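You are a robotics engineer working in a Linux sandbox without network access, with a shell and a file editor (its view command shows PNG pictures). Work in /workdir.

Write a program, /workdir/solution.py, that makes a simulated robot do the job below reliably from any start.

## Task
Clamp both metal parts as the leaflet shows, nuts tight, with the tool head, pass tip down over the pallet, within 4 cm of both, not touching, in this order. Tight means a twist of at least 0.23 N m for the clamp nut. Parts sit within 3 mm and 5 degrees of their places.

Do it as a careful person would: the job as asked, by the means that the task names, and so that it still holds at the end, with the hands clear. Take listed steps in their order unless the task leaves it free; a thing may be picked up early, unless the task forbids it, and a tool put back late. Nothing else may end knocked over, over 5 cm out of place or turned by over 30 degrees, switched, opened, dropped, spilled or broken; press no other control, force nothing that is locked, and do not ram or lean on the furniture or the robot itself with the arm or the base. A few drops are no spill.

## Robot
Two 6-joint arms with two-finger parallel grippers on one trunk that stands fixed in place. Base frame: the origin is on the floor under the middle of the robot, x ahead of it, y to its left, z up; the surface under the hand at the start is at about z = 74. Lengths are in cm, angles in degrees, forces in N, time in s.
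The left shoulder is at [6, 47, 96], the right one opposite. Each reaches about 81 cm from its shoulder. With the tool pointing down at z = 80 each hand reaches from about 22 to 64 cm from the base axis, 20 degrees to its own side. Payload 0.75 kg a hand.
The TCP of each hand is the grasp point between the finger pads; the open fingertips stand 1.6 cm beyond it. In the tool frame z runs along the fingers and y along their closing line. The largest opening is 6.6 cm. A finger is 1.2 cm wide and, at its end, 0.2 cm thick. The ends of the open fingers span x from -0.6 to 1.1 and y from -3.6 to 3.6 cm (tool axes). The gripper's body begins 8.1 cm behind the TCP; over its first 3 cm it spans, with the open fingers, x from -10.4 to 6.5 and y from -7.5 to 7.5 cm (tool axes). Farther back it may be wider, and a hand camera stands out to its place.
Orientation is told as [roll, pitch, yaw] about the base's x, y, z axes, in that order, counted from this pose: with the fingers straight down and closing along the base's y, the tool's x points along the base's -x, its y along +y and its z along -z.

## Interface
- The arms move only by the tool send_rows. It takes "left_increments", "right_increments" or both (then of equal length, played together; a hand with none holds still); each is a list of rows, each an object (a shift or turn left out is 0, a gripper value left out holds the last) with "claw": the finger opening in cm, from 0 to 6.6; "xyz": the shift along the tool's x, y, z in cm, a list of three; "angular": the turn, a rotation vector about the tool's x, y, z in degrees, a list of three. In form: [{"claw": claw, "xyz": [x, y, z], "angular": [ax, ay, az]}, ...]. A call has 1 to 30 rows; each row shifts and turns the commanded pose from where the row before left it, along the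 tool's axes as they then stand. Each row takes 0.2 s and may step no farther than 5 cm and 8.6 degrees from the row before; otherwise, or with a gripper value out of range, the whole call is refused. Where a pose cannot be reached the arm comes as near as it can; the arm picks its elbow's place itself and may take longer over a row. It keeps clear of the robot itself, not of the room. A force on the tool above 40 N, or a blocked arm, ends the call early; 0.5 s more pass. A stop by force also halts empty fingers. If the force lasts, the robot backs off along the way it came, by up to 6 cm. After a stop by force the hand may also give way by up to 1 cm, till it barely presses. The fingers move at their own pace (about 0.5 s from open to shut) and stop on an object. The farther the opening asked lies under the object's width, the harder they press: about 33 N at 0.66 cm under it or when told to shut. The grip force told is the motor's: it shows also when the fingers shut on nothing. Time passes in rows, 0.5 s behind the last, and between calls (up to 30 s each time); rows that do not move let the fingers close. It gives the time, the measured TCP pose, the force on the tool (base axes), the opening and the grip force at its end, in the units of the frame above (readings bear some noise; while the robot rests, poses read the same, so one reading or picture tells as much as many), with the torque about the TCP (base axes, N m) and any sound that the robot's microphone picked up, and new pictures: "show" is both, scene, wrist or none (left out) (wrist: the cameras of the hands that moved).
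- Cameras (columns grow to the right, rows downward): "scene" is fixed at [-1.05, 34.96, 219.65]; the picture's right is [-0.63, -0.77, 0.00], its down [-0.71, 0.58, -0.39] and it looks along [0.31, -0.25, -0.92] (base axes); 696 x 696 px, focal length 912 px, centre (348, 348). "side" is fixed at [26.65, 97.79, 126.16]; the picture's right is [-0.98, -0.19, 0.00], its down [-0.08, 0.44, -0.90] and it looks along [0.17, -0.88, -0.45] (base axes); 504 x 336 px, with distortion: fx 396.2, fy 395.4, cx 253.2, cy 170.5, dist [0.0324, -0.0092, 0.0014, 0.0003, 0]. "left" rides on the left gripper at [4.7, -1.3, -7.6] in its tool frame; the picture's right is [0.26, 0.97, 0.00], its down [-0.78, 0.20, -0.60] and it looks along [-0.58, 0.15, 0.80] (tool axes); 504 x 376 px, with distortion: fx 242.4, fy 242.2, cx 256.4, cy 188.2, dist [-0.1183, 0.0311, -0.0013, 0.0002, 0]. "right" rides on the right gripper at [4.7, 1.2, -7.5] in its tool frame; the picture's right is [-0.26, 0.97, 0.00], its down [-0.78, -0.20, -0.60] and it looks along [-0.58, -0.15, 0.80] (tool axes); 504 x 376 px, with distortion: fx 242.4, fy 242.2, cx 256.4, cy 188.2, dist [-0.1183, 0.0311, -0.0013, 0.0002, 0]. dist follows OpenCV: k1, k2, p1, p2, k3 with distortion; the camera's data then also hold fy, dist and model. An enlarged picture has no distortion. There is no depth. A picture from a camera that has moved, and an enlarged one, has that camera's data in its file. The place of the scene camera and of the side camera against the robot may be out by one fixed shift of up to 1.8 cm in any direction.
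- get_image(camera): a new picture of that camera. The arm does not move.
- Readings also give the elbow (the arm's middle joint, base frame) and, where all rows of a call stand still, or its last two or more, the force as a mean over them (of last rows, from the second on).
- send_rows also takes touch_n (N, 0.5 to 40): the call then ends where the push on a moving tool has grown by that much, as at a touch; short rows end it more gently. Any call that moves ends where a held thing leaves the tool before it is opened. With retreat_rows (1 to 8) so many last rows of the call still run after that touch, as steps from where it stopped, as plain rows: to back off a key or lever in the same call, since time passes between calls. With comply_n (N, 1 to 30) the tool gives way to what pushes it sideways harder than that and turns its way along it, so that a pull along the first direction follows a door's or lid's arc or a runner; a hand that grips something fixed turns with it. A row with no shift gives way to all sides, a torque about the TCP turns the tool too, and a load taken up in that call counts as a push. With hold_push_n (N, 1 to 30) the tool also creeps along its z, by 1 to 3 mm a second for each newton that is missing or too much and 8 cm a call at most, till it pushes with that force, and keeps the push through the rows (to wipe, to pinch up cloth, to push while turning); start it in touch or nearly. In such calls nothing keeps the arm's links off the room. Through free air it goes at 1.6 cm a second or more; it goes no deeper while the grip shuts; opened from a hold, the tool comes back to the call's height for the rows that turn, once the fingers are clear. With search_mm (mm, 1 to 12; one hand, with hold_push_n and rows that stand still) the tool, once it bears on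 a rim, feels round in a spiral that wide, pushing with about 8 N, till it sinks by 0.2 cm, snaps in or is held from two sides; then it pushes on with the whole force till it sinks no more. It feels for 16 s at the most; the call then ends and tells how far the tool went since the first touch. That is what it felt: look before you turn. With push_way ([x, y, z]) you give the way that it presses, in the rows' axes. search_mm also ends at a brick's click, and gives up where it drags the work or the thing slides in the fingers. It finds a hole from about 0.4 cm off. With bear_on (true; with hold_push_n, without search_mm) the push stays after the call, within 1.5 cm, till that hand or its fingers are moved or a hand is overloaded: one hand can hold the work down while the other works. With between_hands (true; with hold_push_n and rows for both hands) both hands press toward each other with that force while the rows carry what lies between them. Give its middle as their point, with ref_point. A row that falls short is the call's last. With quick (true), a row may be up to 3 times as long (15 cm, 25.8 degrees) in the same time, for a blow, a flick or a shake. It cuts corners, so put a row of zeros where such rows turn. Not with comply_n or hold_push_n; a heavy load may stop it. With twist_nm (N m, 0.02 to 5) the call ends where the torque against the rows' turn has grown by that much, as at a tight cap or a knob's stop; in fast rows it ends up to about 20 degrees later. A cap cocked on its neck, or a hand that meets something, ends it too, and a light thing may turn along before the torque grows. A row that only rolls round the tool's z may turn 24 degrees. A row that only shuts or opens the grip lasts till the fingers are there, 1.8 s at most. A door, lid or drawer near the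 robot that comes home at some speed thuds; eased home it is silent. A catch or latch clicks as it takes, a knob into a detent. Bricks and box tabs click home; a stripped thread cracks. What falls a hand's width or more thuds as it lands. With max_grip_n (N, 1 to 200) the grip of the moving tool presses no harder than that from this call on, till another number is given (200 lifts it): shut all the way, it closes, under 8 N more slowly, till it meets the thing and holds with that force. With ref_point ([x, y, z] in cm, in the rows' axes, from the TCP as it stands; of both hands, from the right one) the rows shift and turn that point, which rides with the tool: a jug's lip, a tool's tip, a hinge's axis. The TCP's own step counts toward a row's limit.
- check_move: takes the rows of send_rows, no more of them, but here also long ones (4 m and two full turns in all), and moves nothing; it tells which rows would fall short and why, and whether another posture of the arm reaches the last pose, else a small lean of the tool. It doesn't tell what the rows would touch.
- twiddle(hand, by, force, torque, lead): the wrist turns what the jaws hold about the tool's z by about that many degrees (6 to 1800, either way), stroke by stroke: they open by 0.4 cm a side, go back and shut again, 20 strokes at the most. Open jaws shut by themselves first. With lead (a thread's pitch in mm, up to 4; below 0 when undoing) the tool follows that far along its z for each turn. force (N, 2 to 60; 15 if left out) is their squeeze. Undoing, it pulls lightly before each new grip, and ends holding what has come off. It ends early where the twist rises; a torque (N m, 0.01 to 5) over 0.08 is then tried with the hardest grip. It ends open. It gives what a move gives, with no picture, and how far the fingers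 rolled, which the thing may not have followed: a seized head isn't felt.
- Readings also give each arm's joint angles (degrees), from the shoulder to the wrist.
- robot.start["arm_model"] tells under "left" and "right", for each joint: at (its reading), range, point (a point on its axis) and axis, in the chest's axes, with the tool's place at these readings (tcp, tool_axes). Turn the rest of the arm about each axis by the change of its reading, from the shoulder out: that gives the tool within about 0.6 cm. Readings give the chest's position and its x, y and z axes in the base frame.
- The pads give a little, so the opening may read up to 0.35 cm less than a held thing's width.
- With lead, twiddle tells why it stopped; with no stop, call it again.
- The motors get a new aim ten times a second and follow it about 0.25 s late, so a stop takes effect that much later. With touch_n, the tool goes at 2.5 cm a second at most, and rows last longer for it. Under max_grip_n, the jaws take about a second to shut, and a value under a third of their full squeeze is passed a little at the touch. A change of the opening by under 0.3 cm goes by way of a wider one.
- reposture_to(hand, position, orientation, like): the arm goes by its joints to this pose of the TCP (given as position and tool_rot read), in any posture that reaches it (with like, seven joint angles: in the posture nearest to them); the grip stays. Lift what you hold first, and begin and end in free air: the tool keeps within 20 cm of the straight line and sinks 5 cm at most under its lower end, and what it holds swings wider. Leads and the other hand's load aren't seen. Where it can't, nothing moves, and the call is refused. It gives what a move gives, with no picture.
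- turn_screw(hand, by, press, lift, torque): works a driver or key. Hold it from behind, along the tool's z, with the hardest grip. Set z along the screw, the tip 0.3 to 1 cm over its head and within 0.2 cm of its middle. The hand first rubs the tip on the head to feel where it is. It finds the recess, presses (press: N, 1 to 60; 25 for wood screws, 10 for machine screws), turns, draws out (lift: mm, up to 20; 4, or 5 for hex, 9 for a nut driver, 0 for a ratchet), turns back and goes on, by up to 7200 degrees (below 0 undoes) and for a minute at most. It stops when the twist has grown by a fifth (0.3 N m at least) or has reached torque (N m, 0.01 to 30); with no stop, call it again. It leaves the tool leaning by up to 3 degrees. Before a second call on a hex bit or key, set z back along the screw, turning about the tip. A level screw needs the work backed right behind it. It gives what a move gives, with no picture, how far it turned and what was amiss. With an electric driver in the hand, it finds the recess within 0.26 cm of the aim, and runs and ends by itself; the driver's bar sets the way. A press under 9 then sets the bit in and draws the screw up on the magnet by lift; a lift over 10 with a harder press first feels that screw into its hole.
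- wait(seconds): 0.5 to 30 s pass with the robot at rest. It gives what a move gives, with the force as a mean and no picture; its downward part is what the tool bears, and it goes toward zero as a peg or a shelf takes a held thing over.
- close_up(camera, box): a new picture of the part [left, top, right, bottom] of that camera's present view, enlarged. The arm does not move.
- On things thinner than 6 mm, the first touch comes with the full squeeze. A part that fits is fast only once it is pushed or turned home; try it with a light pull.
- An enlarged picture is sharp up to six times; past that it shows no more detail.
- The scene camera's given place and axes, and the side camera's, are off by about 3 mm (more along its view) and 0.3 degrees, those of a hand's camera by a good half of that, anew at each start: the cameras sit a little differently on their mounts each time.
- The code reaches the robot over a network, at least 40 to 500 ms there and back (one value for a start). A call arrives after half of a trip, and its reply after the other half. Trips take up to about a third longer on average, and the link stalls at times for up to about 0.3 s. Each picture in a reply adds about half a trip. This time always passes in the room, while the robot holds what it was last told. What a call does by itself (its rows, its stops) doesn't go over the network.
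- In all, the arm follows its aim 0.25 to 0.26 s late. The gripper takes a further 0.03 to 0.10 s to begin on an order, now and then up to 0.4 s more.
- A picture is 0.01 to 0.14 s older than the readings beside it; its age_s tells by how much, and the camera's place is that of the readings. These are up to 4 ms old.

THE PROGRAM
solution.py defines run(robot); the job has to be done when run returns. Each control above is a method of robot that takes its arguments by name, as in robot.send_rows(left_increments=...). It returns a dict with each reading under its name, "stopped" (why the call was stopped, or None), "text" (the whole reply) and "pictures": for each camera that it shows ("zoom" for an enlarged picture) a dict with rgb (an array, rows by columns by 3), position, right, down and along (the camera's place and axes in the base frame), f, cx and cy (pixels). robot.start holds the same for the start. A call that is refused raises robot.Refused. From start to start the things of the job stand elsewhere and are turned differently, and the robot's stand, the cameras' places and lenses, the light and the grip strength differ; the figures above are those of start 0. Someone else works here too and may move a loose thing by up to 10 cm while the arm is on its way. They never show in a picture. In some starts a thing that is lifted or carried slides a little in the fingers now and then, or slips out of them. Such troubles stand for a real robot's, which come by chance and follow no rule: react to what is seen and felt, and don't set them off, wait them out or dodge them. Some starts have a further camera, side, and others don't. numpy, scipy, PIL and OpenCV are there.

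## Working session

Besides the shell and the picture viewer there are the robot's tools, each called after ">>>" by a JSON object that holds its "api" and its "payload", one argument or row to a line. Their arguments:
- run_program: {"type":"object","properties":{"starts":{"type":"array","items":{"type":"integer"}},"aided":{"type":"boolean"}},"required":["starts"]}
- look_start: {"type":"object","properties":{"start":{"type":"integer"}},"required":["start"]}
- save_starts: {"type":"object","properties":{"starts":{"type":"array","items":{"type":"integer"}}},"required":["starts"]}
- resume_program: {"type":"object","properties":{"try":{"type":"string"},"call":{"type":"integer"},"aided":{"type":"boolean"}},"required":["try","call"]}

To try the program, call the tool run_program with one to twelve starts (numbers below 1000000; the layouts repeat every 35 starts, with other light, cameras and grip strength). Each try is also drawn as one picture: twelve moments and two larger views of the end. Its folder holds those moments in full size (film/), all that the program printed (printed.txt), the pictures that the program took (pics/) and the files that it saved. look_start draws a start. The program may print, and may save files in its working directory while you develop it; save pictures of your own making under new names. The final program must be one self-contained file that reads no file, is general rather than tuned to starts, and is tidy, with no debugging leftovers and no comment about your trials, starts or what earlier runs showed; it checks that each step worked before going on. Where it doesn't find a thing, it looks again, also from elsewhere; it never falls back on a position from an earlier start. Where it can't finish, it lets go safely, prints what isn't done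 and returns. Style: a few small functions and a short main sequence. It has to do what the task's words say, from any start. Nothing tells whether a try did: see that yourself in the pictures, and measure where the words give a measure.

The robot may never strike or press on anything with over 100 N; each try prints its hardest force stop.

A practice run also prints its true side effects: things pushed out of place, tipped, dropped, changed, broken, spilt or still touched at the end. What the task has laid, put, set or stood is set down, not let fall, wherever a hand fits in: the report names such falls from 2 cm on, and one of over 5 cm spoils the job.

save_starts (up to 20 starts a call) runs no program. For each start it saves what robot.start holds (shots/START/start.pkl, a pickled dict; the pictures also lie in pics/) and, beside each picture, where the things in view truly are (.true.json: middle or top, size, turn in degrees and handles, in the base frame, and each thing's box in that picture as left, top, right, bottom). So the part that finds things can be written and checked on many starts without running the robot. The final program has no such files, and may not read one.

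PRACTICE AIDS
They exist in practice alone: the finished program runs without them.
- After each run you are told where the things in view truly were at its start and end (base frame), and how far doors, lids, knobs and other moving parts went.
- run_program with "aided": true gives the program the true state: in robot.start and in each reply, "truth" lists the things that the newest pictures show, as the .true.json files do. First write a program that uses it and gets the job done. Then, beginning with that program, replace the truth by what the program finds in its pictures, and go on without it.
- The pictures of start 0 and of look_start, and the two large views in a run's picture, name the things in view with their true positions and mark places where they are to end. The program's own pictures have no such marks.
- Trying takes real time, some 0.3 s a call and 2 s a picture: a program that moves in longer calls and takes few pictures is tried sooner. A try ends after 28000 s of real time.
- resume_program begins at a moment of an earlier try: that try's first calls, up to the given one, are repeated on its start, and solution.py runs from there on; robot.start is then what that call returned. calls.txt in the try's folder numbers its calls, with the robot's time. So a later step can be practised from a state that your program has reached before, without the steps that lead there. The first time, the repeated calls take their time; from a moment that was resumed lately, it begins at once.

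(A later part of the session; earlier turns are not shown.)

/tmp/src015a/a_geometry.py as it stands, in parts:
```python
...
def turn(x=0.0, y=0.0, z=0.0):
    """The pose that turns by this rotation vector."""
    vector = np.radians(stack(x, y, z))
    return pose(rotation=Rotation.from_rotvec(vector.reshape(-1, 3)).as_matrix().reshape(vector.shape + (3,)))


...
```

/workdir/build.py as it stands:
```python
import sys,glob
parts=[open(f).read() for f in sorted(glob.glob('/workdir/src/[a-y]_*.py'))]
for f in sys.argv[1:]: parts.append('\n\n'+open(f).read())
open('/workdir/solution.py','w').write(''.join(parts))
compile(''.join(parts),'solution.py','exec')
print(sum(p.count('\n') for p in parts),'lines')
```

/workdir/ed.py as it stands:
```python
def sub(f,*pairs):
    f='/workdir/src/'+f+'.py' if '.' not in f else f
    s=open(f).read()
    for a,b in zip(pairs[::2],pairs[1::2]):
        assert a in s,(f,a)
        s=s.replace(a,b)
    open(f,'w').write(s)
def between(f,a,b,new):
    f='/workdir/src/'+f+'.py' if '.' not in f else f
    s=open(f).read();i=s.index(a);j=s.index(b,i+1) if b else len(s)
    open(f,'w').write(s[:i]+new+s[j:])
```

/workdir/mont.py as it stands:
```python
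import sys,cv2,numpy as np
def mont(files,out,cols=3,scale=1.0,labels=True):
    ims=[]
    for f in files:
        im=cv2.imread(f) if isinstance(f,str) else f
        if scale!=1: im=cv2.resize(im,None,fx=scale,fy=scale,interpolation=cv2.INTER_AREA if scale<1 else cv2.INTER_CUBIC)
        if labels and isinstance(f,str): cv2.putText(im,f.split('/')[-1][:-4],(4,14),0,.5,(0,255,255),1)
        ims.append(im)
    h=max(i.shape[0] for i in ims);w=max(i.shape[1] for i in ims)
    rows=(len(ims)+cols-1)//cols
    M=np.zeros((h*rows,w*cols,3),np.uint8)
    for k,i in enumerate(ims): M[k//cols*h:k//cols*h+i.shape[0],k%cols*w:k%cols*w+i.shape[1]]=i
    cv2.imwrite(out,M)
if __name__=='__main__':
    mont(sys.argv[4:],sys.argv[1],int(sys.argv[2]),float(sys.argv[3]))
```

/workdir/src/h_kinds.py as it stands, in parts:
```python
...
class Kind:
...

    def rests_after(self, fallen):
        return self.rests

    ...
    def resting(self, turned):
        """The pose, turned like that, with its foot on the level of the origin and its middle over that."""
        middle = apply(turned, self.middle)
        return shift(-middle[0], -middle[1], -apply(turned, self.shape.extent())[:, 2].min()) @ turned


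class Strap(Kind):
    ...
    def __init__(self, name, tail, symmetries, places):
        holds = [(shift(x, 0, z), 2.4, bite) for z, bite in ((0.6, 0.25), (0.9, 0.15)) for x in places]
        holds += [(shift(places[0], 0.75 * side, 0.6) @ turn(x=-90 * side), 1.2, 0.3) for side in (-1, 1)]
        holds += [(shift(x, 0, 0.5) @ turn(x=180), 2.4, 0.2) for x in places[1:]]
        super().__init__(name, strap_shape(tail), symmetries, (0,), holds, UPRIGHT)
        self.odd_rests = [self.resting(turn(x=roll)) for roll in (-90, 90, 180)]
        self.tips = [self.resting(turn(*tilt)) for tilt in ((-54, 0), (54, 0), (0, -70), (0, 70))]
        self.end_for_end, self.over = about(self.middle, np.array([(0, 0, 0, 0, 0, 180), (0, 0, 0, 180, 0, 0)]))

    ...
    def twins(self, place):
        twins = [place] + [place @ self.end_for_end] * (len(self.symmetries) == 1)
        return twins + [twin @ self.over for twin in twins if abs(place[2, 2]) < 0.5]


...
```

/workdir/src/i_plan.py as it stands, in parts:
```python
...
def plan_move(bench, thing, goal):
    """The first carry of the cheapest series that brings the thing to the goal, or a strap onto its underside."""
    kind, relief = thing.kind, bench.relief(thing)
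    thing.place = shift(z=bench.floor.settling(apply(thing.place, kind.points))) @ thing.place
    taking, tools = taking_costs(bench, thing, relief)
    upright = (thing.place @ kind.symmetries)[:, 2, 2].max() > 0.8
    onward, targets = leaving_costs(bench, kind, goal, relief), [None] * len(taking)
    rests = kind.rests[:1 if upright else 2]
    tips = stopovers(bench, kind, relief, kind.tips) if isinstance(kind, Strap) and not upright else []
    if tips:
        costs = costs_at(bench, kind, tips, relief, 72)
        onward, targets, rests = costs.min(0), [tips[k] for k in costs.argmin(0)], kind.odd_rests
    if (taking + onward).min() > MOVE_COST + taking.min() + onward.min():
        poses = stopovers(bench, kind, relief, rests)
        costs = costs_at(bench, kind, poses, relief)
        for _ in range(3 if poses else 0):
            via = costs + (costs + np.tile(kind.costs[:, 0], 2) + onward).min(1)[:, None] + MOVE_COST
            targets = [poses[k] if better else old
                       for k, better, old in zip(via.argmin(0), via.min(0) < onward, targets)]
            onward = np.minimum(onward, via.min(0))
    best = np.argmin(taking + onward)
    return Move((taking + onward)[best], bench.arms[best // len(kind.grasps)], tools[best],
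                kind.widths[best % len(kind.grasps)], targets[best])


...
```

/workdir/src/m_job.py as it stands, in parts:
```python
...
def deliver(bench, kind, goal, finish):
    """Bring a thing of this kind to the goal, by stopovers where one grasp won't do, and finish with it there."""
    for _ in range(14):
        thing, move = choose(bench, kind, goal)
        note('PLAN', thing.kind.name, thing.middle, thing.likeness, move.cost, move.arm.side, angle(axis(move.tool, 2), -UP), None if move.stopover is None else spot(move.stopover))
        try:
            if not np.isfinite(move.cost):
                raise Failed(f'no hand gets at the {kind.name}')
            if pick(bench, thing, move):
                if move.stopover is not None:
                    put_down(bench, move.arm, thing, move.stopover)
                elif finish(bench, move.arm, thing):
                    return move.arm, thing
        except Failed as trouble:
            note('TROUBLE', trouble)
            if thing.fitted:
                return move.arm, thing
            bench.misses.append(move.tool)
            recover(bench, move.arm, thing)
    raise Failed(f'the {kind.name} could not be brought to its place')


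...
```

```bash
cd /workdir; grep "PLAN\|TROUB\|FACE\|down\|deck\|rival\|SEATED\|gripped\|TWIST\|STOP\|UNSEEN\|DRAW\|TIP\|HOME\|NUT\|FAIL" runs/015_start10/log.txt | grep -v "torque" | cut -c1-150 | head -70; cat runs/015_start10/printed.txt
```

```text
[16 628s] deck long strap 0.60 [37.78 10.18 78.12] #10
[16 628s] PLAN long strap [57.78 -8.24 74.81] 0.66 10.66 right 24.99 [29.30  7.02 74.00]
[20 656s] FACE True
[28 673s] gripped 2.35 2.40 27.00
[42 696s] down [ 0.04  0.06 -0.35] [0.80 0.01 0.14]
[46 700s] FACE True
[46 700s] PLAN long strap [28.92  6.38 74.67] 0.66 0.28 left 1.05 None
[49 720s] FACE True
[56 728s] gripped 2.37 2.40 27.00
[85 758s] SEATED long strap 0.80 [-0.10  0.08 -0.09] [ 0.17 -2.28 -0.46]
[87 758s] PLAN short strap [ 49.05 -32.33  75.60] 0.60 4.97 right 20.58 None
[90 768s] rival 0.49 short strap 0.49 [ 0.00 -0.09 -0.18] 1.00
[97 777s] gripped 2.42 2.40 26.80
[156 833s] SEATED short strap 0.63 [-0.08 -0.10 -0.12] [-3.88 -0.17  0.65]
[158 833s] PLAN long strap [37.78 10.18 78.21] 0.60 12.79 left 52.49 [52.50 23.14 77.53]
[167 858s] gripped 1.18 1.20 27.30
[178 873s] down [ 0.23 -0.09 -0.07] [-0.07 -0.82 -0.25]
[184 881s] PLAN long strap [54.54 22.09 75.44] 0.61 3.32 left 0.62 [29.00  0.60 74.00]
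[186 887s] FACE False
[186 887s] PLAN long strap [54.55 21.94 75.51] 0.61 15.81 left 42.76 [40.69 23.82 77.53]
[188 900s] FACE False
[194 908s] gripped 2.34 2.40 27.00
[208 928s] down [ 0.08 -0.10 -0.44] [-0.45 -0.42 -1.03]
[214 936s] PLAN long strap [39.58 22.75 75.76] 0.57 3.41 left 5.78 [29.00  0.60 74.00]
[216 943s] FACE True
[224 953s] gripped 2.37 2.40 27.90
[235 966s] down [ 0.07 -0.18 -0.15] [-1.60  0.28  0.06]
[239 970s] FACE True
[239 970s] PLAN long strap [28.97 -0.09 74.64] 0.57 0.14 right 1.04 None
[242 982s] FACE True
[249 991s] gripped 2.37 2.40 26.80
[282 1021s] SEATED long strap 0.77 [ 0.03 -0.06 -0.09] [ 1.15 -1.24 -0.34]
[284 1021s] PLAN clamp nut [ 42.19 -47.33  76.08] 0.61 2.15 right 29.71 None
[292 1034s] gripped 2.67 2.80 27.10
[331 1084s] SEATED clamp nut 0.60 [0.05 0.04 0.07] [ 0.11 -1.99 -0.21]
[434 1296s] TWIST 0.34
[439 1300s] NUT 0.55 [-0.09  0.02  0.15] #127
[439 1300s] PLAN clamp nut [ 56.97 -55.61  75.28] 0.66 0.02 right 0.41 None
[449 1317s] gripped 2.70 2.80 27.50
[450 1319s] STOP right stopped in row 7 (right hand): the held thing left the tool; the commanded pose is now the measured one [ 57.55 -55.21  80.35]
[451 1320s] TROUBLE the right hand is stopped
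[454 1322s] PLAN clamp nut [ 57.10 -55.21  75.28] 0.64 0.13 right 0.20 None
[456 1326s] rival 0.55 clamp nut 0.54 [-0.02  0.03  0.00] 1.00
[463 1336s] gripped 2.72 2.80 26.20
[492 1362s] SEATED clamp nut 0.52 [-0.00 -0.08  0.06] [-0.92 -0.27 -0.17]
[607 1591s] TWIST 0.37
[612 1596s] NUT 0.53 [-0.08  0.00  0.07] #151
[612 1596s] PLAN clamp nut [ 52.86 -38.86  76.08] 0.68 1.15 right 22.71 None
[620 1609s] gripped 2.65 2.80 27.30
[650 1638s] SEATED clamp nut 0.72 [-0.02 -0.10  0.02] [-1.41  0.75 -0.03]
[737 1830s] TWIST 0.43
[742 1834s] NUT 0.56 [-0.09 -0.01  0.05] #169
[742 1834s] PLAN tool head [ 53.40 -12.65  76.08] 0.81 12.24 right 16.04 None
[750 1847s] gripped 4.55 4.60 27.40
[752 1850s] DRAW IN [ 40.32  52.70  55.63 -10.20  63.60 106.63] [  0   0  -5 -20  50  40] 1.07 0.97
[771 1888s] TIP [-0.10 -0.01  0.19] 0.46
[785 1903s] TIP [-0.10 -0.06  0.19] 0.18
[797 1926s] down [ 0.25  0.11 -0.20] [ 0.82 -0.38  0.10]
[801 1930s] HOME [-0.16  0.24  1.64] 11.74
```

```bash
cd /workdir; grep -A16 "^\[158 833s\] PLAN" runs/015_start10/log.txt | cut -c1-160; N=$(grep -A16 "^\[158 833s\] PLAN" runs/015_start10/log.txt | grep -o "#[0-9]*" | tr -d '#' | awk '{printf "runs/015_start10/dbg/%03d.jpg ",$1}'); python3 mont.py view/a.png 4 0.62 runs/015_start10/dbg/010.jpg $N
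```

```text
[158 833s] PLAN long strap [37.78 10.18 78.21] 0.60 12.79 left 52.49 [52.50 23.14 77.53]
[161 850s] thing long strap 0.71 175 [ 0.19 -0.10 -0.07] [-1.29  3.34  0.37] #63
[161 850s] thing long strap 0.72 156 [ 0.17 -0.06 -0.32] [-3.60  3.34  0.45] #64
[161 850s] thing long strap 0.54 169 [0.28 0.33 0.13] [-3.02  3.78  0.82] #65
[161 850s] thing long strap 0.67 161 [ 0.18 -0.07 -0.16] [0.21 2.86 0.22] #66
[163 853s] thing long strap 0.81 168 [-0.04  0.06 -0.02] [-2.09  1.76  0.13] #67
[166 856s] settled [-0.04  0.05 -0.06] [0.02 0.02 0.28] 
[167 858s] gripped 1.18 1.20 27.30
[169 860s] held long strap 0.77 0.77 106 [-0.05  0.02  0.08] [ 0.21  1.84 -0.06]  #68
[171 866s] held long strap 0.69 0.69 111 [0.08 0.01 0.06] [ 0.06  0.68 -0.06]  #69
[173 868s] held long strap 0.70 0.70 114 [-0.01  0.00  0.01] [-0.07  0.08  0.03]  #70
[173 868s]   low [ 0.02 -0.08  0.88] -0.03
[174 869s]   low [-0.01  0.02  0.34] -0.12
[175 870s]   low [-0.01  0.04 -0.05] -0.06
[176 871s]   low [ 0.06  0.02 -0.09] 0.35
[177 872s]   low [ 0.21 -0.07 -0.06] 0.77
[178 873s]   low [ 0.23 -0.09 -0.07] 1.16
```

View /workdir/view/a.png

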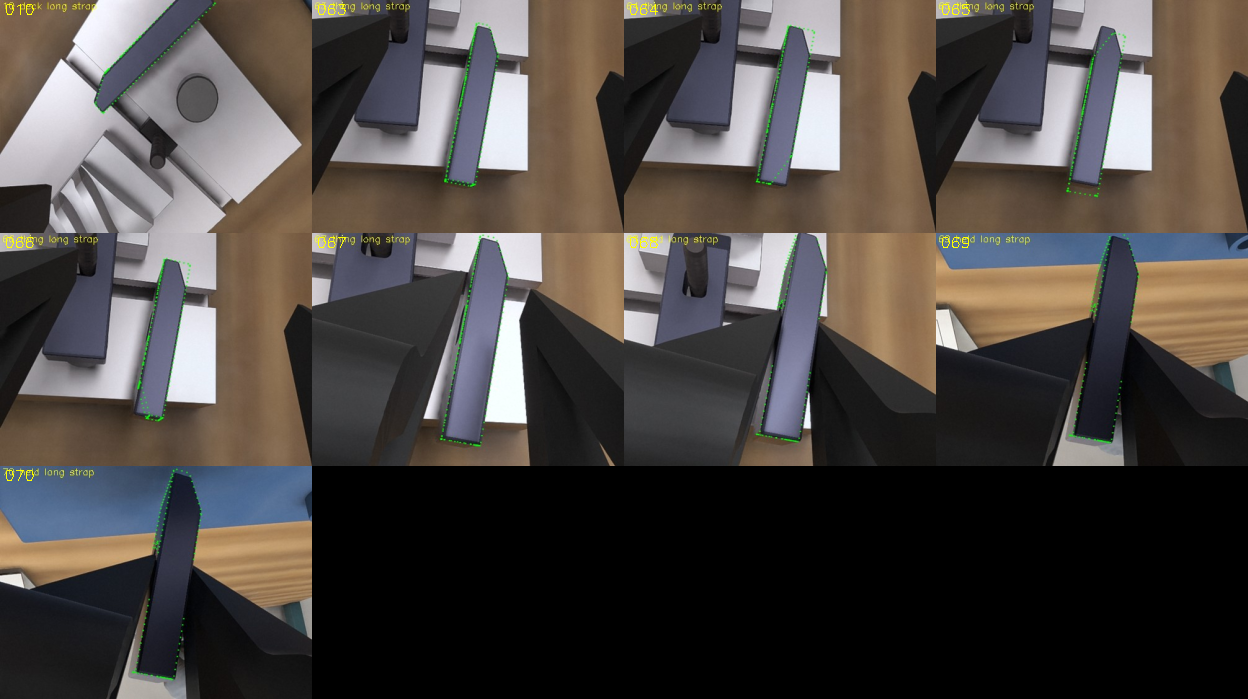

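```bash
cd /workdir; cat > /tmp/e.py <<'E'
from ed import *
sub('h_kinds','''        self.tips = [self.resting(turn(*tilt)) for tilt in ((-54, 0), (54, 0), (0, -70), (0, 70))]
''','','''    def rests_after(self, fallen):
        return self.rests + self.odd''','''    def tips(self, place):
        tilts = ((-54, 0), (54, 0)) if place[2, 2] > -0.5 else ((0, -70), (0, 70))
        return [self.resting(turn(*tilt)) for tilt in tilts]

    def rests_after(self, fallen):
        return self.rests + self.odd''')
sub('i_plan','relief, kind.tips) if','relief, kind.tips(thing.place)) if')
sub('m_job','for _ in range(14):','for _ in range(16):')
E
python3 - < /tmp/e.py; python3 build.py exp/main.py
UPSET=112 QUICK=1 python3 mock.py 4 2>&1 | tail -4 | cut -c1-200
```

```text
2461 lines
FAILED the long strap could not be brought to its place
time 583 [('dowel p', -2.8, 0.0, 1.6), ('dowel p', -8.8, 0.0, 1.6), ('tread i', -6.0, 0.0, 3.0), ('hub bla', 7.9, -0.4, 3.0), ('heel po', 16.7, -0.0, 1.8), ('heel po', -16.7, 0.0, 1.8), ('long st', 30
```

```bash
cd /workdir; awk '/PLAN long/{f=1} /PLAN clamp/{f=0} f' /tmp/mock4/log.txt | grep "PLAN\|TROUB\|FACE\|down\|rival\|SEATED\|gripped" | cut -c1-150 | head -42
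```

```text
[316 426s] PLAN long strap [29.65 -5.94 75.20] 1.00 11.97 right 0.00 [30.72 -0.72 74.97]
[319 432s] PLAN long strap [30.10 -6.13 75.78] 1.00 12.06 right 3.56 [30.40 -4.99 74.97]
[321 434s] PLAN long strap [30.70 -6.35 75.83] 1.00 11.70 left 11.28 [62.74 32.12 74.97]
[324 445s] PLAN long strap [29.52 -5.89 75.39] 1.00 11.65 right 4.67 [31.76 -0.12 74.97]
[333 464s] gripped 1.00 1.20 33.00
[343 476s] down [-0.21 -0.23  0.18] [-0.01 -0.02 -0.31]
[349 483s] PLAN long strap [31.10 -0.65 75.47] 0.39 12.15 right 5.86 [31.38 -6.74 74.97]
[351 486s] PLAN long strap [30.56  0.26 75.31] 0.39 11.67 right 5.94 [23.76  2.38 74.97]
[359 494s] gripped 0.00 1.20 0.00
[360 495s] TROUBLE the fingers missed the long strap
[363 497s] PLAN long strap [31.11 -0.66 75.47] 0.38 12.19 left 5.32 [62.78 32.28 74.97]
[366 509s] PLAN long strap [30.51  0.34 75.31] 0.38 12.13 left 5.67 [63.78 32.72 74.97]
[374 517s] gripped 0.00 1.20 0.00
[375 518s] TROUBLE the fingers missed the long strap
[378 521s] PLAN long strap [30.88 -0.22 74.79] 0.39 2.33 left 10.85 None
[380 527s] FACE True
[380 527s] PLAN long strap [29.61 -0.21 74.84] 0.39 1.90 left 8.10 None
[382 531s] rival 0.30 long strap 0.36 [ 1.08 -0.08  0.52] -0.23
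[382 531s] FACE True
[382 531s] PLAN long strap [29.64 -0.33 74.78] 0.39 1.95 left 9.47 None
[387 553s] rival 0.52 long strap 0.51 [ 0.64 -0.06 -0.06] 1.00
[387 553s] FACE True
[393 560s] gripped 1.74 2.40 33.00
[394 561s] TROUBLE the fingers missed the long strap
[400 566s] PLAN long strap [30.93 -0.33 74.95] 0.48 2.12 left 12.96 None
[402 571s] FACE True
[402 571s] PLAN long strap [29.46 -0.72 74.74] 0.48 1.70 left 8.28 None
[404 573s] rival 0.26 short strap 0.35 [ 0.92  0.35 -0.05] 1.00
[404 573s] FACE True
[404 573s] PLAN long strap [29.51 -0.75 74.74] 0.48 1.68 left 7.75 None
[406 574s] rival 0.42 short strap 0.35 [0.84 0.33 0.03] 1.00
[406 574s] FACE True
[406 574s] PLAN long strap [30.20 -0.37 74.73] 0.48 2.20 left 9.13 None
[408 576s] FACE True
[408 576s] PLAN long strap [30.80 -0.05 74.72] 0.48 2.06 left 3.55 None
[410 577s] FACE True
```

```bash
cd /workdir; cat > /tmp/e.py <<'E'
from ed import *
sub('h_kinds','''        twins = [place] + [place @ self.end_for_end] * (len(self.symmetries) == 1)
        return twins + [twin @ self.over for twin in twins if abs(place[2, 2]) < 0.5]''','''        return [place, place @ self.end_for_end] if len(self.symmetries) == 1 and abs(place[2, 2]) > 0.8 else [place]''')
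E
python3 - < /tmp/e.py; python3 build.py exp/main.py; (python3 mock.py 3 > /tmp/m4.txt 2>&1 &); UPSET=112 QUICK=1 python3 mock.py 4 2>&1 | tail -4 | cut -c1-200; sleep 45; cut -c1-200 /tmp/m4.txt; tail -2 /tmp/mock3/log.txt
```

```text
2460 lines
TOPPLED 0.71
TOPPLED 0.65
TOPPLED 0.33
time 1601 [('dowel p', -2.8, 0.0, 1.6), ('dowel p', -8.8, 0.0, 1.6), ('tread i', -6.0, 0.0, 3.0), ('hub bla', 7.9, -0.4, 3.0), ('heel po', 16.7, -0.0, 1.8), ('heel po', -16.7, 0.0, 1.8), ('long st', -
FAILED no tool head is to be found
time 1491 [('dowel p', -2.8, -0.0, 1.6), ('dowel p', -8.8, -0.1, 1.6), ('tread i', -6.0, -0.0, 3.0), ('hub bla', 7.9, -0.1, 3.0), ('heel po', 16.8, -0.0, 1.8), ('heel po', -16.8, -0.0, 1.8), ('long st
[1167 1490s] FAILED no tool head is to be found
[1167 1490s] cpu 164.95
```

>>> {"api": "run_program", "payload": {
  "starts": [20,21,22,23,24,25,26,27,28,29,30,31]
}}

```text
start 20: the program ran to its end; ended at 1717 s after 1146 calls; force stops 0; side effects: none; picture: runs/016_start20/film.png
truly, at the start (base frame, cm): pallet middle [43.9, 6.2, 77.8], turned -91.0 degrees; dowel pin middle [50.4, 30.2, 76.1], turned 75.0 degrees; dowel pin middle [27.3, -1.8, 75.3], turned -177.0 degrees; tread insert middle [36.6, 48.3, 76.6], turned -173.0 degrees; hub blank middle [57.7, 34.4, 76.7], turned 3.0 degrees; heel post middle [53.7, 42.3, 76.1], turned 37.0 degrees; heel post middle [52.0, 47.4, 76.1], turned -169.0 degrees; long strap middle [43.1, -41.2, 75.1], turned 88.0 degrees; long strap middle [56.8, -10.9, 74.6], turned 41.0 degrees; short strap middle [28.4, -10.6, 74.6], turned -67.0 degrees; clamp nut middle [29.2, 7.4, 75.3], turned 85.0 degrees; clamp nut middle [56.3, -32.2, 76.1], turned 95.0 degrees; clamp nut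 middle [35.3, -22.6, 76.1], turned -48.0 degrees; tool head middle [50.0, -23.1, 76.9], turned -30.0 degrees; clamp board middle [43.8, -28.8, 77.3], turned -79.0 degrees; workpiece board middle [43.5, 37.5, 75.0], turned -90.0 degrees
truly, at the end (base frame, cm): pallet middle [44.0, 6.2, 77.8], turned -91.0 degrees; dowel pin middle [44.2, 15.0, 76.9], turned 42.0 degrees; dowel pin middle [44.1, 9.0, 76.9], turned 175.0 degrees; tread insert middle [44.2, 12.0, 78.9], turned 89.0 degrees; hub blank middle [43.9, -1.7, 78.9], turned -91.0 degrees; heel post middle [43.8, -10.5, 77.1], turned 6.0 degrees; heel post middle [44.3, 22.9, 77.1], turned 100.0 degrees; long strap middle [44.3, 20.4, 79.0], turned -91.0 degrees; long strap middle [43.9, -8.1, 79.0], turned 89.0 degrees; short strap middle [44.0, 4.3, 79.0], turned -91.0 degrees; clamp nut middle [44.2, 19.9, 80.9], turned 85.0 degrees; clamp nut middle [44.0, 4.1, 80.9], turned 70.0 degrees; clamp nut middle [43.8, -7.5, 80.9], turned -79.0 degrees; tool head middle [30.4, -4.0, 76.3], turned -179.0 degrees; workpiece board middle [43.5, 37.5, 75.0], turned -90.0 degrees; clamp board middle [43.8, -28.8, 77.3], turned -79.0 degrees
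FAILED the tool head could not be brought to its place

start 21: the program ran to its end; ended at 1643 s after 1133 calls; force stops 0; side effects: none; picture: runs/016_start21/film.png
truly, at the start (base frame, cm): pallet middle [40.9, 9.0, 77.8], turned -85.0 degrees; dowel pin middle [51.5, 51.9, 76.1], turned 34.0 degrees; dowel pin middle [30.1, 34.9, 76.1], turned -2.0 degrees; tread insert middle [40.1, 46.7, 76.7], turned 115.0 degrees; hub blank middle [61.0, 53.2, 76.4], turned -91.0 degrees; heel post middle [30.6, 55.7, 75.1], turned -178.0 degrees; heel post middle [52.5, 25.6, 75.3], turned 109.0 degrees; long strap middle [43.0, -35.7, 74.6], turned -11.0 degrees; long strap middle [36.4, -25.6, 75.5], turned 114.0 degrees; short strap middle [59.5, 10.6, 74.6], turned 103.0 degrees; clamp nut middle [53.6, -29.4, 76.1], turned -52.0 degrees; clamp nut middle [59.9, -27.6, 75.3], turned 17.0 degrees; clamp nut middle [52.9, -2.2, 75.3], turned 107.0 degrees; tool head middle [56.2, -11.9, 76.3], turned 17.0 degrees; clamp board middle [43.5, -22.5, 77.3], turned -90.0 degrees; workpiece board middle [43.5, 42.5, 75.0], turned -90.0 degrees
truly, at the end (base frame, cm): pallet middle [41.0, 9.0, 77.8], turned -85.0 degrees; dowel pin middle [40.7, 11.8, 76.9], turned -29.0 degrees; dowel pin middle [40.2, 17.7, 76.9], turned -8.0 degrees; tread insert middle [40.5, 14.8, 78.9], turned 94.0 degrees; hub blank middle [41.8, 1.1, 78.9], turned -157.0 degrees; heel post middle [42.6, -7.7, 77.1], turned 173.0 degrees; heel post middle [39.5, 25.6, 77.1], turned -124.0 degrees; long strap middle [39.6, 23.3, 79.0], turned -85.0 degrees; long strap middle [42.4, -5.4, 79.0], turned 96.0 degrees; short strap middle [41.3, 6.9, 79.0], turned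 96.0 degrees; clamp nut middle [39.7, 22.6, 80.9], turned -20.0 degrees; clamp nut middle [41.2, 6.9, 80.9], turned 37.0 degrees; clamp nut middle [42.3, -4.6, 80.9], turned -25.0 degrees; tool head middle [57.1, -11.3, 76.3], turned 19.0 degrees; workpiece board middle [43.5, 42.5, 75.0], turned -90.0 degrees; clamp board middle [44.2, -22.2, 77.3], turned -90.0 degrees

start 22: the program ran to its end; ended at 2181 s after 1255 calls; force stops 0; side effects: none; picture: runs/016_start22/film.png
truly, at the start (base frame, cm): pallet middle [47.2, 5.3, 77.8], turned -88.0 degrees; dowel pin middle [34.8, 18.3, 75.3], turned -170.0 degrees; dowel pin middle [59.7, 2.4, 75.3], turned -63.0 degrees; tread insert middle [40.9, 39.5, 76.7], turned 81.0 degrees; hub blank middle [59.7, 33.5, 76.5], turned 33.0 degrees; heel post middle [39.4, 50.8, 75.3], turned 132.0 degrees; heel post middle [33.6, 34.1, 76.1], turned 139.0 degrees; long strap middle [37.8, -40.6, 75.0], turned -95.0 degrees; long strap middle [40.7, -23.3, 75.8], turned 58.0 degrees; short strap middle [32.7, -8.1, 74.6], turned -66.0 degrees; clamp nut middle [32.9, -41.1, 75.3], turned -174.0 degrees; clamp nut middle [31.4, -15.4, 75.3], turned -52.0 degrees; clamp nut middle [53.4, -18.9, 76.1], turned 102.0 degrees; tool head middle [54.7, -29.3, 77.1], turned -57.0 degrees; workpiece board middle [43.5, 37.5, 75.0], turned -90.0 degrees; clamp board middle [43.5, -27.5, 77.3], turned -90.0 degrees
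truly, at the end (base frame, cm): pallet middle [47.4, 5.3, 77.8], turned -87.0 degrees; dowel pin middle [47.0, 14.0, 76.9], turned -166.0 degrees; dowel pin middle [47.3, 8.0, 76.9], turned -76.0 degrees; tread insert middle [47.2, 11.0, 78.9], turned 93.0 degrees; hub blank middle [47.8, -2.6, 78.9], turned -56.0 degrees; heel post middle [48.1, -11.4, 77.1], turned 104.0 degrees; heel post middle [46.6, 21.9, 77.1], turned 81.0 degrees; long strap middle [46.8, 19.6, 79.0], turned -88.0 degrees; long strap middle [48.0, -8.9, 79.0], turned 92.0 degrees; short strap middle [47.5, 3.3, 79.0], turned -88.0 degrees; clamp nut middle [46.7, 18.9, 80.9], turned -131.0 degrees; clamp nut middle [47.5, 3.2, 80.9], turned 87.0 degrees; clamp nut middle [48.0, -8.4, 80.9], turned -27.0 degrees; tool head middle [55.9, -30.2, 77.1], turned -61.0 degrees; workpiece board middle [43.5, 37.5, 75.0], turned -90.0 degrees; clamp board middle [44.1, -27.6, 77.3], turned -90.0 degrees

start 23: the program ran to its end; ended at 1628 s after 1077 calls; force stops 0; side effects: none; picture: runs/016_start23/film.png
truly, at the start (base frame, cm): pallet middle [42.5, 10.5, 77.8], turned -90.0 degrees; dowel pin middle [54.0, 31.1, 75.3], turned -132.0 degrees; dowel pin middle [53.4, 49.3, 76.1], turned -18.0 degrees; tread insert middle [42.6, 42.2, 76.7], turned -86.0 degrees; hub blank middle [58.4, 41.4, 76.7], turned -167.0 degrees; heel post middle [41.2, 51.6, 76.1], turned 16.0 degrees; heel post middle [54.8, 16.3, 75.3], turned 149.0 degrees; long strap middle [51.5, -28.4, 75.4], turned 83.0 degrees; long strap middle [31.2, -4.4, 74.6], turned 68.0 degrees; short strap middle [43.8, -25.5, 75.4], turned 96.0 degrees; clamp nut middle [67.0, -16.8, 75.3],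 turned -118.0 degrees; clamp nut middle [38.2, -24.3, 76.1], turned 6.0 degrees; clamp nut middle [56.9, -30.9, 76.1], turned -131.0 degrees; tool head middle [51.6, -13.0, 77.1], turned 85.0 degrees; clamp board middle [43.5, -22.5, 77.3], turned -90.0 degrees
truly, at the end (base frame, cm): pallet middle [42.6, 10.5, 77.8], turned -89.0 degrees; dowel pin middle [42.6, 13.3, 76.9], turned -174.0 degrees; dowel pin middle [42.6, 19.3, 76.9], turned -55.0 degrees; tread insert middle [42.6, 16.3, 78.9], turned -90.0 degrees; hub blank middle [42.7, 2.7, 78.9], turned 147.0 degrees; heel post middle [42.5, 27.2, 77.1], turned -57.0 degrees; heel post middle [42.8, -6.2, 77.1], turned -31.0 degrees; long strap middle [42.8, -3.9, 79.0], turned 91.0 degrees; long strap middle [42.5, 24.7, 79.0], turned -89.0 degrees; short strap middle [42.7, 8.4, 79.0], turned -89.0 degrees; clamp nut middle [42.8, -3.2, 80.9], turned 179.0 degrees; clamp nut middle [42.7, 8.4, 80.9], turned -165.0 degrees; clamp nut middle [42.5, 24.2, 80.9], turned -101.0 degrees; tool head middle [52.3, -13.0, 77.1], turned 86.0 degrees; workpiece board middle [44.5, 43.9, 75.0], turned -86.0 degrees; clamp board middle [43.8, -22.5, 77.3], turned -90.0 degrees

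start 24: the program ran to its end; ended at 427 s after 271 calls; force stops 0; side effects: fx insert is still touched; picture: runs/016_start24/film.png
truly, at the start (base frame, cm): pallet middle [49.7, -5.4, 77.8], turned -103.0 degrees; dowel pin middle [33.1, 34.8, 76.1], turned 68.0 degrees; dowel pin middle [31.1, -4.3, 75.3], turned -139.0 degrees; tread insert middle [42.3, 39.8, 76.5], turned 65.0 degrees; hub blank middle [59.5, 22.4, 76.6], turned 12.0 degrees; heel post middle [61.2, 32.2, 75.3], turned 148.0 degrees; heel post middle [35.8, 29.3, 76.1], turned 37.0 degrees; long strap middle [30.8, -35.4, 75.7], turned -123.0 degrees; long strap middle [33.2, -49.7, 75.1], turned 84.0 degrees; short strap middle [44.9, -49.3, 75.1], turned 83.0 degrees; clamp nut middle [40.0, -41.5, 76.1], turned 60.0 degrees; clamp nut middle [56.9, -45.8, 76.1], turned 164.0 degrees; clamp nut middle [49.9, -51.0, 75.3], turned -90.0 degrees; tool head middle [34.2, -9.6, 76.3], turned -9.0 degrees; workpiece board middle [43.5, 27.5, 75.0], turned -90.0 degrees; clamp board middle [43.5, -37.5, 77.3], turned -90.0 degrees
truly, at the end (base frame, cm): pallet middle [49.7, -5.4, 77.8], turned -103.0 degrees; dowel pin middle [51.8, 3.2, 76.9], turned -94.0 degrees; dowel pin middle [50.4, -2.7, 76.9], turned -68.0 degrees; tread insert middle [50.5, -1.4, 93.2], turned 78.0 degrees; hub blank middle [59.5, 22.4, 76.6], turned 12.0 degrees; heel post middle [61.2, 32.2, 75.3], turned 148.0 degrees; heel post middle [35.8, 29.3, 76.1], turned 37.0 degrees; long strap middle [30.8, -35.4, 75.7], turned -123.0 degrees; long strap middle [33.2, -49.7, 75.1], turned 84.0 degrees; short strap middle [44.9, -49.3, 75.1], turned 83.0 degrees; clamp nut middle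 [40.0, -41.5, 76.1], turned 60.0 degrees; clamp nut middle [56.9, -45.8, 76.1], turned 164.0 degrees; clamp nut middle [49.9, -51.0, 75.3], turned -90.0 degrees; tool head middle [34.2, -9.6, 76.3], turned -9.0 degrees; leaflet middle [73.5, -5.0, 87.3], turned -90.0 degrees; workpiece board middle [43.5, 27.5, 75.0], turned -90.0 degrees
FAILED the right arm does not lift its load
The right hand is not withdrawn: the right arm does not lift its load.

start 25: the program ran to its end; ended at 1950 s after 1220 calls; force stops 0; side effects: none; picture: runs/016_start25/film.png
truly, at the start (base frame, cm): pallet middle [43.5, -5.0, 77.8], turned -90.0 degrees; dowel pin middle [51.3, 33.2, 76.1], turned 110.0 degrees; dowel pin middle [36.4, 45.6, 75.3], turned -160.0 degrees; tread insert middle [31.7, 12.3, 76.3], turned -89.0 degrees; hub blank middle [59.1, 24.5, 76.6], turned -19.0 degrees; heel post middle [59.4, 36.2, 75.3], turned 150.0 degrees; heel post middle [45.1, 38.9, 75.3], turned -134.0 degrees; long strap middle [38.3, -30.3, 75.7], turned 92.0 degrees; long strap middle [58.2, -44.5, 75.4], turned 105.0 degrees; short strap middle [55.3, -13.1, 74.6], turned -66.0 degrees; clamp nut middle [60.7, -35.6, 75.2], turned -41.0 degrees; clamp nut middle [46.5, -42.5, 76.1], turned 130.0 degrees; clamp nut middle [64.1, -35.6, 75.3], turned -57.0 degrees; tool head middle [50.5, -19.8, 78.2], turned 31.0 degrees; workpiece board middle [43.5, 27.5, 75.0], turned -90.0 degrees; clamp board middle [44.0, -38.2, 77.3], turned -90.0 degrees
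truly, at the end (base frame, cm): pallet middle [43.6, -5.0, 77.8], turned -90.0 degrees; dowel pin middle [43.6, 3.8, 76.9], turned 56.0 degrees; dowel pin middle [43.6, -2.2, 76.9], turned 56.0 degrees; tread insert middle [43.6, 0.7, 78.9], turned -90.0 degrees; hub blank middle [43.6, -12.9, 78.9], turned -49.0 degrees; heel post middle [43.6, 11.7, 77.1], turned 77.0 degrees; heel post middle [43.6, -21.7, 77.1], turned 31.0 degrees; long strap middle [43.6, -19.2, 79.0], turned 90.0 degrees; long strap middle [43.6, 9.4, 79.0], turned -90.0 degrees; short strap middle [43.6, -7.1, 79.0], turned 90.0 degrees; clamp nut middle [43.6, -18.7, 80.9], turned -109.0 degrees; clamp nut middle [43.5, 8.7, 80.9], turned 63.0 degrees; clamp nut middle [43.6, -7.1, 80.9], turned -136.0 degrees; tool head middle [51.2, -19.9, 78.2], turned 93.0 degrees; clamp board middle [43.9, -38.4, 77.3], turned -91.0 degrees; workpiece board middle [43.5, 27.5, 75.0], turned -90.0 degrees

start 26: the program ran to its end; ended at 472 s after 344 calls; force stops 0; side effects: none; picture: runs/016_start26/film.png
truly, at the start (base frame, cm): pallet middle [56.9, 0.5, 77.8], turned 92.0 degrees; dowel pin middle [48.2, 20.4, 74.6], turned -177.0 degrees; dowel pin middle [47.4, 24.8, 76.1], turned 162.0 degrees; tread insert middle [49.0, 33.5, 76.7], turned 95.0 degrees; hub blank middle [66.2, 42.7, 76.4], turned 124.0 degrees; heel post middle [41.2, 17.2, 75.3], turned -97.0 degrees; heel post middle [55.4, 51.8, 75.3], turned -113.0 degrees; long strap middle [40.1, -24.8, 75.4], turned -17.0 degrees; long strap middle [49.6, -27.4, 75.8], turned -26.0 degrees; short strap middle [41.4, 1.0, 74.6], turned 108.0 degrees; clamp nut middle [50.1, -46.3, 75.3], turned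 162.0 degrees; clamp nut middle [58.8, -46.1, 75.3], turned 108.0 degrees; clamp nut middle [49.1, -35.2, 76.1], turned -58.0 degrees; tool head middle [59.8, -34.8, 77.1], turned -78.0 degrees; clamp board middle [48.5, -32.5, 77.3], turned -90.0 degrees
truly, at the end (base frame, cm): pallet middle [56.9, 0.5, 77.8], turned 92.0 degrees; dowel pin middle [57.0, -2.3, 76.9], turned -153.0 degrees; dowel pin middle [57.2, -8.3, 76.9], turned 118.0 degrees; tread insert middle [49.0, 33.5, 76.7], turned 95.0 degrees; hub blank middle [66.2, 42.7, 76.4], turned 124.0 degrees; heel post middle [41.2, 17.2, 75.3], turned -97.0 degrees; heel post middle [55.4, 51.8, 75.3], turned -113.0 degrees; long strap middle [40.1, -24.8, 75.4], turned -17.0 degrees; long strap middle [49.6, -27.4, 75.8], turned -26.0 degrees; short strap middle [41.4, 1.0, 74.6], turned 108.0 degrees; clamp nut middle [50.1, -46.3, 75.3], turned 162.0 degrees; clamp nut middle [58.8, -46.1, 75.3], turned 108.0 degrees; clamp nut middle [49.1, -35.2, 76.1], turned -58.0 degrees; tool head middle [59.8, -34.8, 77.1], turned -78.0 degrees; clamp board middle [48.5, -32.5, 77.3], turned -90.0 degrees; workpiece board middle [49.5, 32.6, 75.0], turned -87.0 degrees
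FAILED the tread insert could not be brought to its place

start 27: the program ran to its end; ended at 2668 s after 1611 calls; force stops 0; side effects: none; picture: runs/016_start27/film.png
truly, at the start (base frame, cm): pallet middle [43.5, -5.0, 77.8], turned -90.0 degrees; dowel pin middle [47.6, 24.5, 76.1], turned -171.0 degrees; dowel pin middle [52.5, 31.1, 76.1], turned -61.0 degrees; tread insert middle [40.2, 38.9, 76.6], turned -32.0 degrees; hub blank middle [61.2, 33.8, 76.4], turned -22.0 degrees; heel post middle [30.0, 9.5, 75.3], turned -93.0 degrees; heel post middle [54.6, 7.3, 75.3], turned 56.0 degrees; long strap middle [33.0, -6.1, 74.6], turned 85.0 degrees; long strap middle [51.2, -28.2, 75.4], turned -151.0 degrees; short strap middle [28.8, -18.2, 74.6], turned -70.0 degrees; clamp nut middle [33.0, -48.9, 75.3], turned 22.0 degrees; clamp nut middle [63.5, -45.1, 75.3], turned 16.0 degrees; clamp nut middle [58.6, -21.4, 75.3], turned 54.0 degrees; tool head middle [63.6, -41.9, 76.3], turned -43.0 degrees; workpiece board middle [43.1, 27.8, 75.0], turned -95.0 degrees; clamp board middle [43.5, -37.5, 77.3], turned -90.0 degrees
truly, at the end (base frame, cm): pallet middle [43.5, -5.0, 77.8], turned -90.0 degrees; dowel pin middle [43.5, 3.8, 76.9], turned 142.0 degrees; dowel pin middle [43.6, -2.2, 76.9], turned -97.0 degrees; tread insert middle [43.6, 0.8, 78.9], turned 90.0 degrees; hub blank middle [43.5, -12.9, 78.9], turned 97.0 degrees; heel post middle [43.6, 11.7, 77.1], turned 57.0 degrees; heel post middle [43.5, -21.7, 77.1], turned 37.0 degrees; long strap middle [43.5, 9.3, 79.0], turned -90.0 degrees; long strap middle [43.6, -19.3, 79.0], turned 90.0 degrees; short strap middle [43.6, -7.0, 79.0], turned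 -90.0 degrees; clamp nut middle [43.6, 8.7, 80.9], turned -53.0 degrees; clamp nut middle [63.5, -45.1, 75.3], turned 16.0 degrees; clamp nut middle [43.5, -7.1, 80.9], turned 54.0 degrees; tool head middle [63.6, -41.9, 76.3], turned -43.0 degrees; clamp board middle [43.4, -37.2, 77.3], turned -89.0 degrees; workpiece board middle [43.1, 27.8, 75.0], turned -95.0 degrees
FAILED no clamp nut is to be found

start 28: the program ran to its end; ended at 781 s after 584 calls; force stops 0; side effects: none; picture: runs/016_start28/film.png
truly, at the start (base frame, cm): pallet middle [43.5, 5.0, 77.8], turned -90.0 degrees; dowel pin middle [55.0, 12.3, 75.3], turned -12.0 degrees; dowel pin middle [35.8, 42.6, 76.1], turned -145.0 degrees; tread insert middle [41.5, 36.0, 76.7], turned -90.0 degrees; hub blank middle [54.6, 35.7, 76.7], turned 8.0 degrees; heel post middle [52.7, 49.7, 75.3], turned -115.0 degrees; heel post middle [46.4, 48.6, 75.3], turned 73.0 degrees; long strap middle [59.5, -6.1, 74.6], turned 127.0 degrees; long strap middle [48.9, -37.3, 75.4], turned -109.0 degrees; short strap middle [30.0, -41.0, 74.6], turned -78.0 degrees; clamp nut middle [29.9, -11.4, 75.3], turned -80.0 degrees; clamp nut middle [54.6, -34.4, 76.1], turned 169.0 degrees; clamp nut middle [53.9, -14.7, 75.3], turned -137.0 degrees; tool head middle [71.8, -28.9, 76.1], turned -84.0 degrees; clamp board middle [43.5, -27.5, 77.3], turned -90.0 degrees
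truly, at the end (base frame, cm): pallet middle [43.5, 5.0, 77.8], turned -90.0 degrees; dowel pin middle [43.5, 7.8, 76.9], turned -34.0 degrees; dowel pin middle [43.5, 13.8, 76.9], turned -170.0 degrees; tread insert middle [43.6, 10.8, 78.9], turned -90.0 degrees; hub blank middle [43.5, -2.9, 78.9], turned -172.0 degrees; heel post middle [43.5, -11.7, 77.1], turned 35.0 degrees; heel post middle [43.5, 21.7, 77.1], turned 15.0 degrees; long strap middle [60.7, -5.2, 74.6], turned 127.0 degrees; long strap middle [43.5, 19.5, 79.0], turned -90.0 degrees; short strap middle [43.5, 2.8, 79.0], turned -90.0 degrees; clamp nut middle [29.9, -11.4, 75.3], turned -80.0 degrees; clamp nut middle [54.6, -34.4, 76.1], turned 169.0 degrees; clamp nut middle [53.9, -14.7, 75.3], turned -137.0 degrees; tool head middle [71.8, -28.9, 76.1], turned -84.0 degrees; workpiece board middle [43.5, 37.5, 75.0], turned -90.0 degrees; clamp board middle [43.5, -27.5, 77.3], turned -90.0 degrees
FAILED the long strap could not be brought to its place

start 29: the program ran to its end; ended at 2193 s after 1403 calls; force stops 0; side effects: none; picture: runs/016_start29/film.png
truly, at the start (base frame, cm): pallet middle [50.3, 5.8, 77.8], turned 79.0 degrees; dowel pin middle [40.0, 34.3, 76.1], turned 168.0 degrees; dowel pin middle [58.3, 48.7, 75.3], turned 156.0 degrees; tread insert middle [50.1, 37.2, 76.7], turned -30.0 degrees; hub blank middle [45.3, 50.6, 76.4], turned 69.0 degrees; heel post middle [64.6, 30.5, 75.3], turned -42.0 degrees; heel post middle [34.0, 49.9, 75.3], turned 149.0 degrees; long strap middle [27.7, -13.3, 74.6], turned -103.0 degrees; long strap middle [33.8, 12.4, 74.6], turned 100.0 degrees; short strap middle [31.3, -41.8, 74.6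], turned -167.0 degrees; clamp nut middle [33.4, -13.5, 75.3], turned -64.0 degrees; clamp nut middle [40.2, -36.7, 76.1], turned -54.0 degrees; clamp nut middle [56.6, -29.8, 76.1], turned -89.0 degrees; tool head middle [48.8, -23.1, 77.1], turned 125.0 degrees; clamp board middle [43.5, -27.5, 77.3], turned -90.0 degrees; workpiece board middle [43.5, 37.5, 75.0], turned -90.0 degrees
truly, at the end (base frame, cm): pallet middle [50.5, 5.8, 77.8], turned 79.0 degrees; dowel pin middle [48.8, -2.8, 76.9], turned -9.0 degrees; dowel pin middle [49.9, 3.0, 76.9], turned 24.0 degrees; tread insert middle [49.4, 0.1, 78.9], turned -101.0 degrees; hub blank middle [52.0, 13.5, 78.9], turned -61.0 degrees; heel post middle [53.6, 22.1, 77.1], turned -116.0 degrees; heel post middle [47.2, -10.6, 77.1], turned -38.0 degrees; long strap middle [47.6, -8.2, 79.0], turned 79.0 degrees; long strap middle [53.2, 19.8, 79.0], turned -101.0 degrees; short strap middle [50.9, 7.8, 79.0], turned 78.0 degrees; clamp nut middle [47.8, -7.7, 80.9], turned -90.0 degrees; clamp nut middle [50.9, 7.8, 80.9], turned -18.0 degrees; clamp nut middle [53.1, 19.2, 80.9], turned 13.0 degrees; tool head middle [31.9, -4.3, 76.1], turned 177.0 degrees; workpiece board middle [43.5, 37.5, 75.0], turned -90.0 degrees; clamp board middle [43.5, -27.5, 77.3], turned -90.0 degrees
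FAILED the tool head could not be brought to its place

start 30: the program ran to its end; ended at 1645 s after 1036 calls; force stops 0; side effects: none; picture: runs/016_start30/film.png
truly, at the start (base frame, cm): pallet middle [43.5, 5.0, 77.8], turned -90.0 degrees; dowel pin middle [43.8, 46.2, 76.1], turned 19.0 degrees; dowel pin middle [54.7, 11.0, 75.3], turned 73.0 degrees; tread insert middle [53.6, 32.9, 76.7], turned 131.0 degrees; hub blank middle [32.6, 46.3, 76.7], turned 89.0 degrees; heel post middle [43.7, 37.2, 76.1], turned -5.0 degrees; heel post middle [44.5, 27.2, 76.1], turned -101.0 degrees; long strap middle [30.6, -4.9, 74.6], turned 95.0 degrees; long strap middle [40.2, -20.1, 75.7], turned 12.0 degrees; short strap middle [55.2, -30.3, 75.4], turned -31.0 degrees; clamp nut middle [52.4, -20.8, 76.1], turned -25.0 degrees; clamp nut middle [55.4, -10.4, 75.3], turned 55.0 degrees; clamp nut middle [34.0, -41.2, 75.3], turned -10.0 degrees; tool head middle [54.1, -52.8, 76.3], turned -150.0 degrees; clamp board middle [43.5, -27.5, 77.3], turned -90.0 degrees; workpiece board middle [43.4, 36.8, 75.0], turned -92.0 degrees
truly, at the end (base frame, cm): pallet middle [43.6, 5.0, 77.8], turned -90.0 degrees; dowel pin middle [43.6, 13.8, 76.9], turned -30.0 degrees; dowel pin middle [43.6, 7.8, 76.9], turned 57.0 degrees; tread insert middle [43.6, 10.7, 78.9], turned 90.0 degrees; hub blank middle [43.7, -2.9, 78.9], turned 178.0 degrees; heel post middle [43.5, 21.7, 77.1], turned -79.0 degrees; heel post middle [43.7, -11.7, 77.1], turned 138.0 degrees; long strap middle [43.5, 19.2, 79.0], turned -89.0 degrees; long strap middle [43.8, -9.5, 79.0], turned 91.0 degrees; short strap middle [43.6, 3.0, 79.0], turned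 -89.0 degrees; clamp nut middle [43.7, -8.7, 80.9], turned -166.0 degrees; clamp nut middle [43.6, 2.9, 80.9], turned 35.0 degrees; clamp nut middle [43.5, 18.7, 80.9], turned 37.0 degrees; tool head middle [53.2, -52.0, 76.1], turned -152.0 degrees; workpiece board middle [43.4, 36.8, 75.0], turned -92.0 degrees; clamp board middle [43.7, -26.8, 77.3], turned -90.0 degrees

start 31: the program ran to its end; ended at 1818 s after 1329 calls; force stops 0; side effects: none; picture: runs/016_start31/film.png
truly, at the start (base frame, cm): pallet middle [43.8, -0.4, 77.8], turned -90.0 degrees; dowel pin middle [32.6, -1.6, 75.3], turned 156.0 degrees; dowel pin middle [59.6, 37.9, 74.6], turned 89.0 degrees; tread insert middle [43.2, 45.0, 76.5], turned 136.0 degrees; hub blank middle [54.8, 30.0, 76.7], turned -161.0 degrees; heel post middle [30.0, 30.0, 76.1], turned 138.0 degrees; heel post middle [54.3, 1.1, 75.3], turned -72.0 degrees; long strap middle [48.8, -37.7, 75.4], turned -121.0 degrees; long strap middle [31.5, -20.7, 74.6], turned 176.0 degrees; short strap middle [30.7, -13.7, 74.6], turned 120.0 degrees; clamp nut middle [48.8, -45.4, 75.3], turned -54.0 degrees; clamp nut middle [60.1, -26.9, 75.3], turned 43.0 degrees; clamp nut middle [55.3, -17.8, 75.3], turned 101.0 degrees; tool head middle [31.9, -28.9, 77.6], turned 123.0 degrees; clamp board middle [43.5, -32.5, 77.3], turned -90.0 degrees; workpiece board middle [42.5, 33.2, 75.0], turned -95.0 degrees
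truly, at the end (base frame, cm): pallet middle [43.9, -0.4, 77.8], turned -90.0 degrees; dowel pin middle [44.0, 8.4, 76.9], turned 169.0 degrees; dowel pin middle [43.9, 2.4, 76.9], turned -34.0 degrees; tread insert middle [44.0, 5.4, 78.9], turned -90.0 degrees; hub blank middle [43.9, -8.2, 78.9], turned 139.0 degrees; heel post middle [44.0, 16.3, 77.1], turned 79.0 degrees; heel post middle [43.8, -17.0, 77.1], turned -34.0 degrees; long strap middle [44.0, 14.1, 79.0], turned -90.0 degrees; long strap middle [43.8, -14.8, 79.0], turned 88.0 degrees; short strap middle [43.9, -2.3, 79.0], turned 90.0 degrees; clamp nut middle [43.9, 13.3, 80.9], turned -21.0 degrees; clamp nut middle [43.9, -14.1, 80.9], turned 45.0 degrees; clamp nut middle [43.9, -2.5, 80.9], turned -30.0 degrees; tool head middle [32.0, -28.5, 77.6], turned -57.0 degrees; workpiece board middle [42.5, 33.2, 75.0], turned -95.0 degrees; clamp board middle [43.8, -32.2, 77.3], turned -91.0 degrees
```

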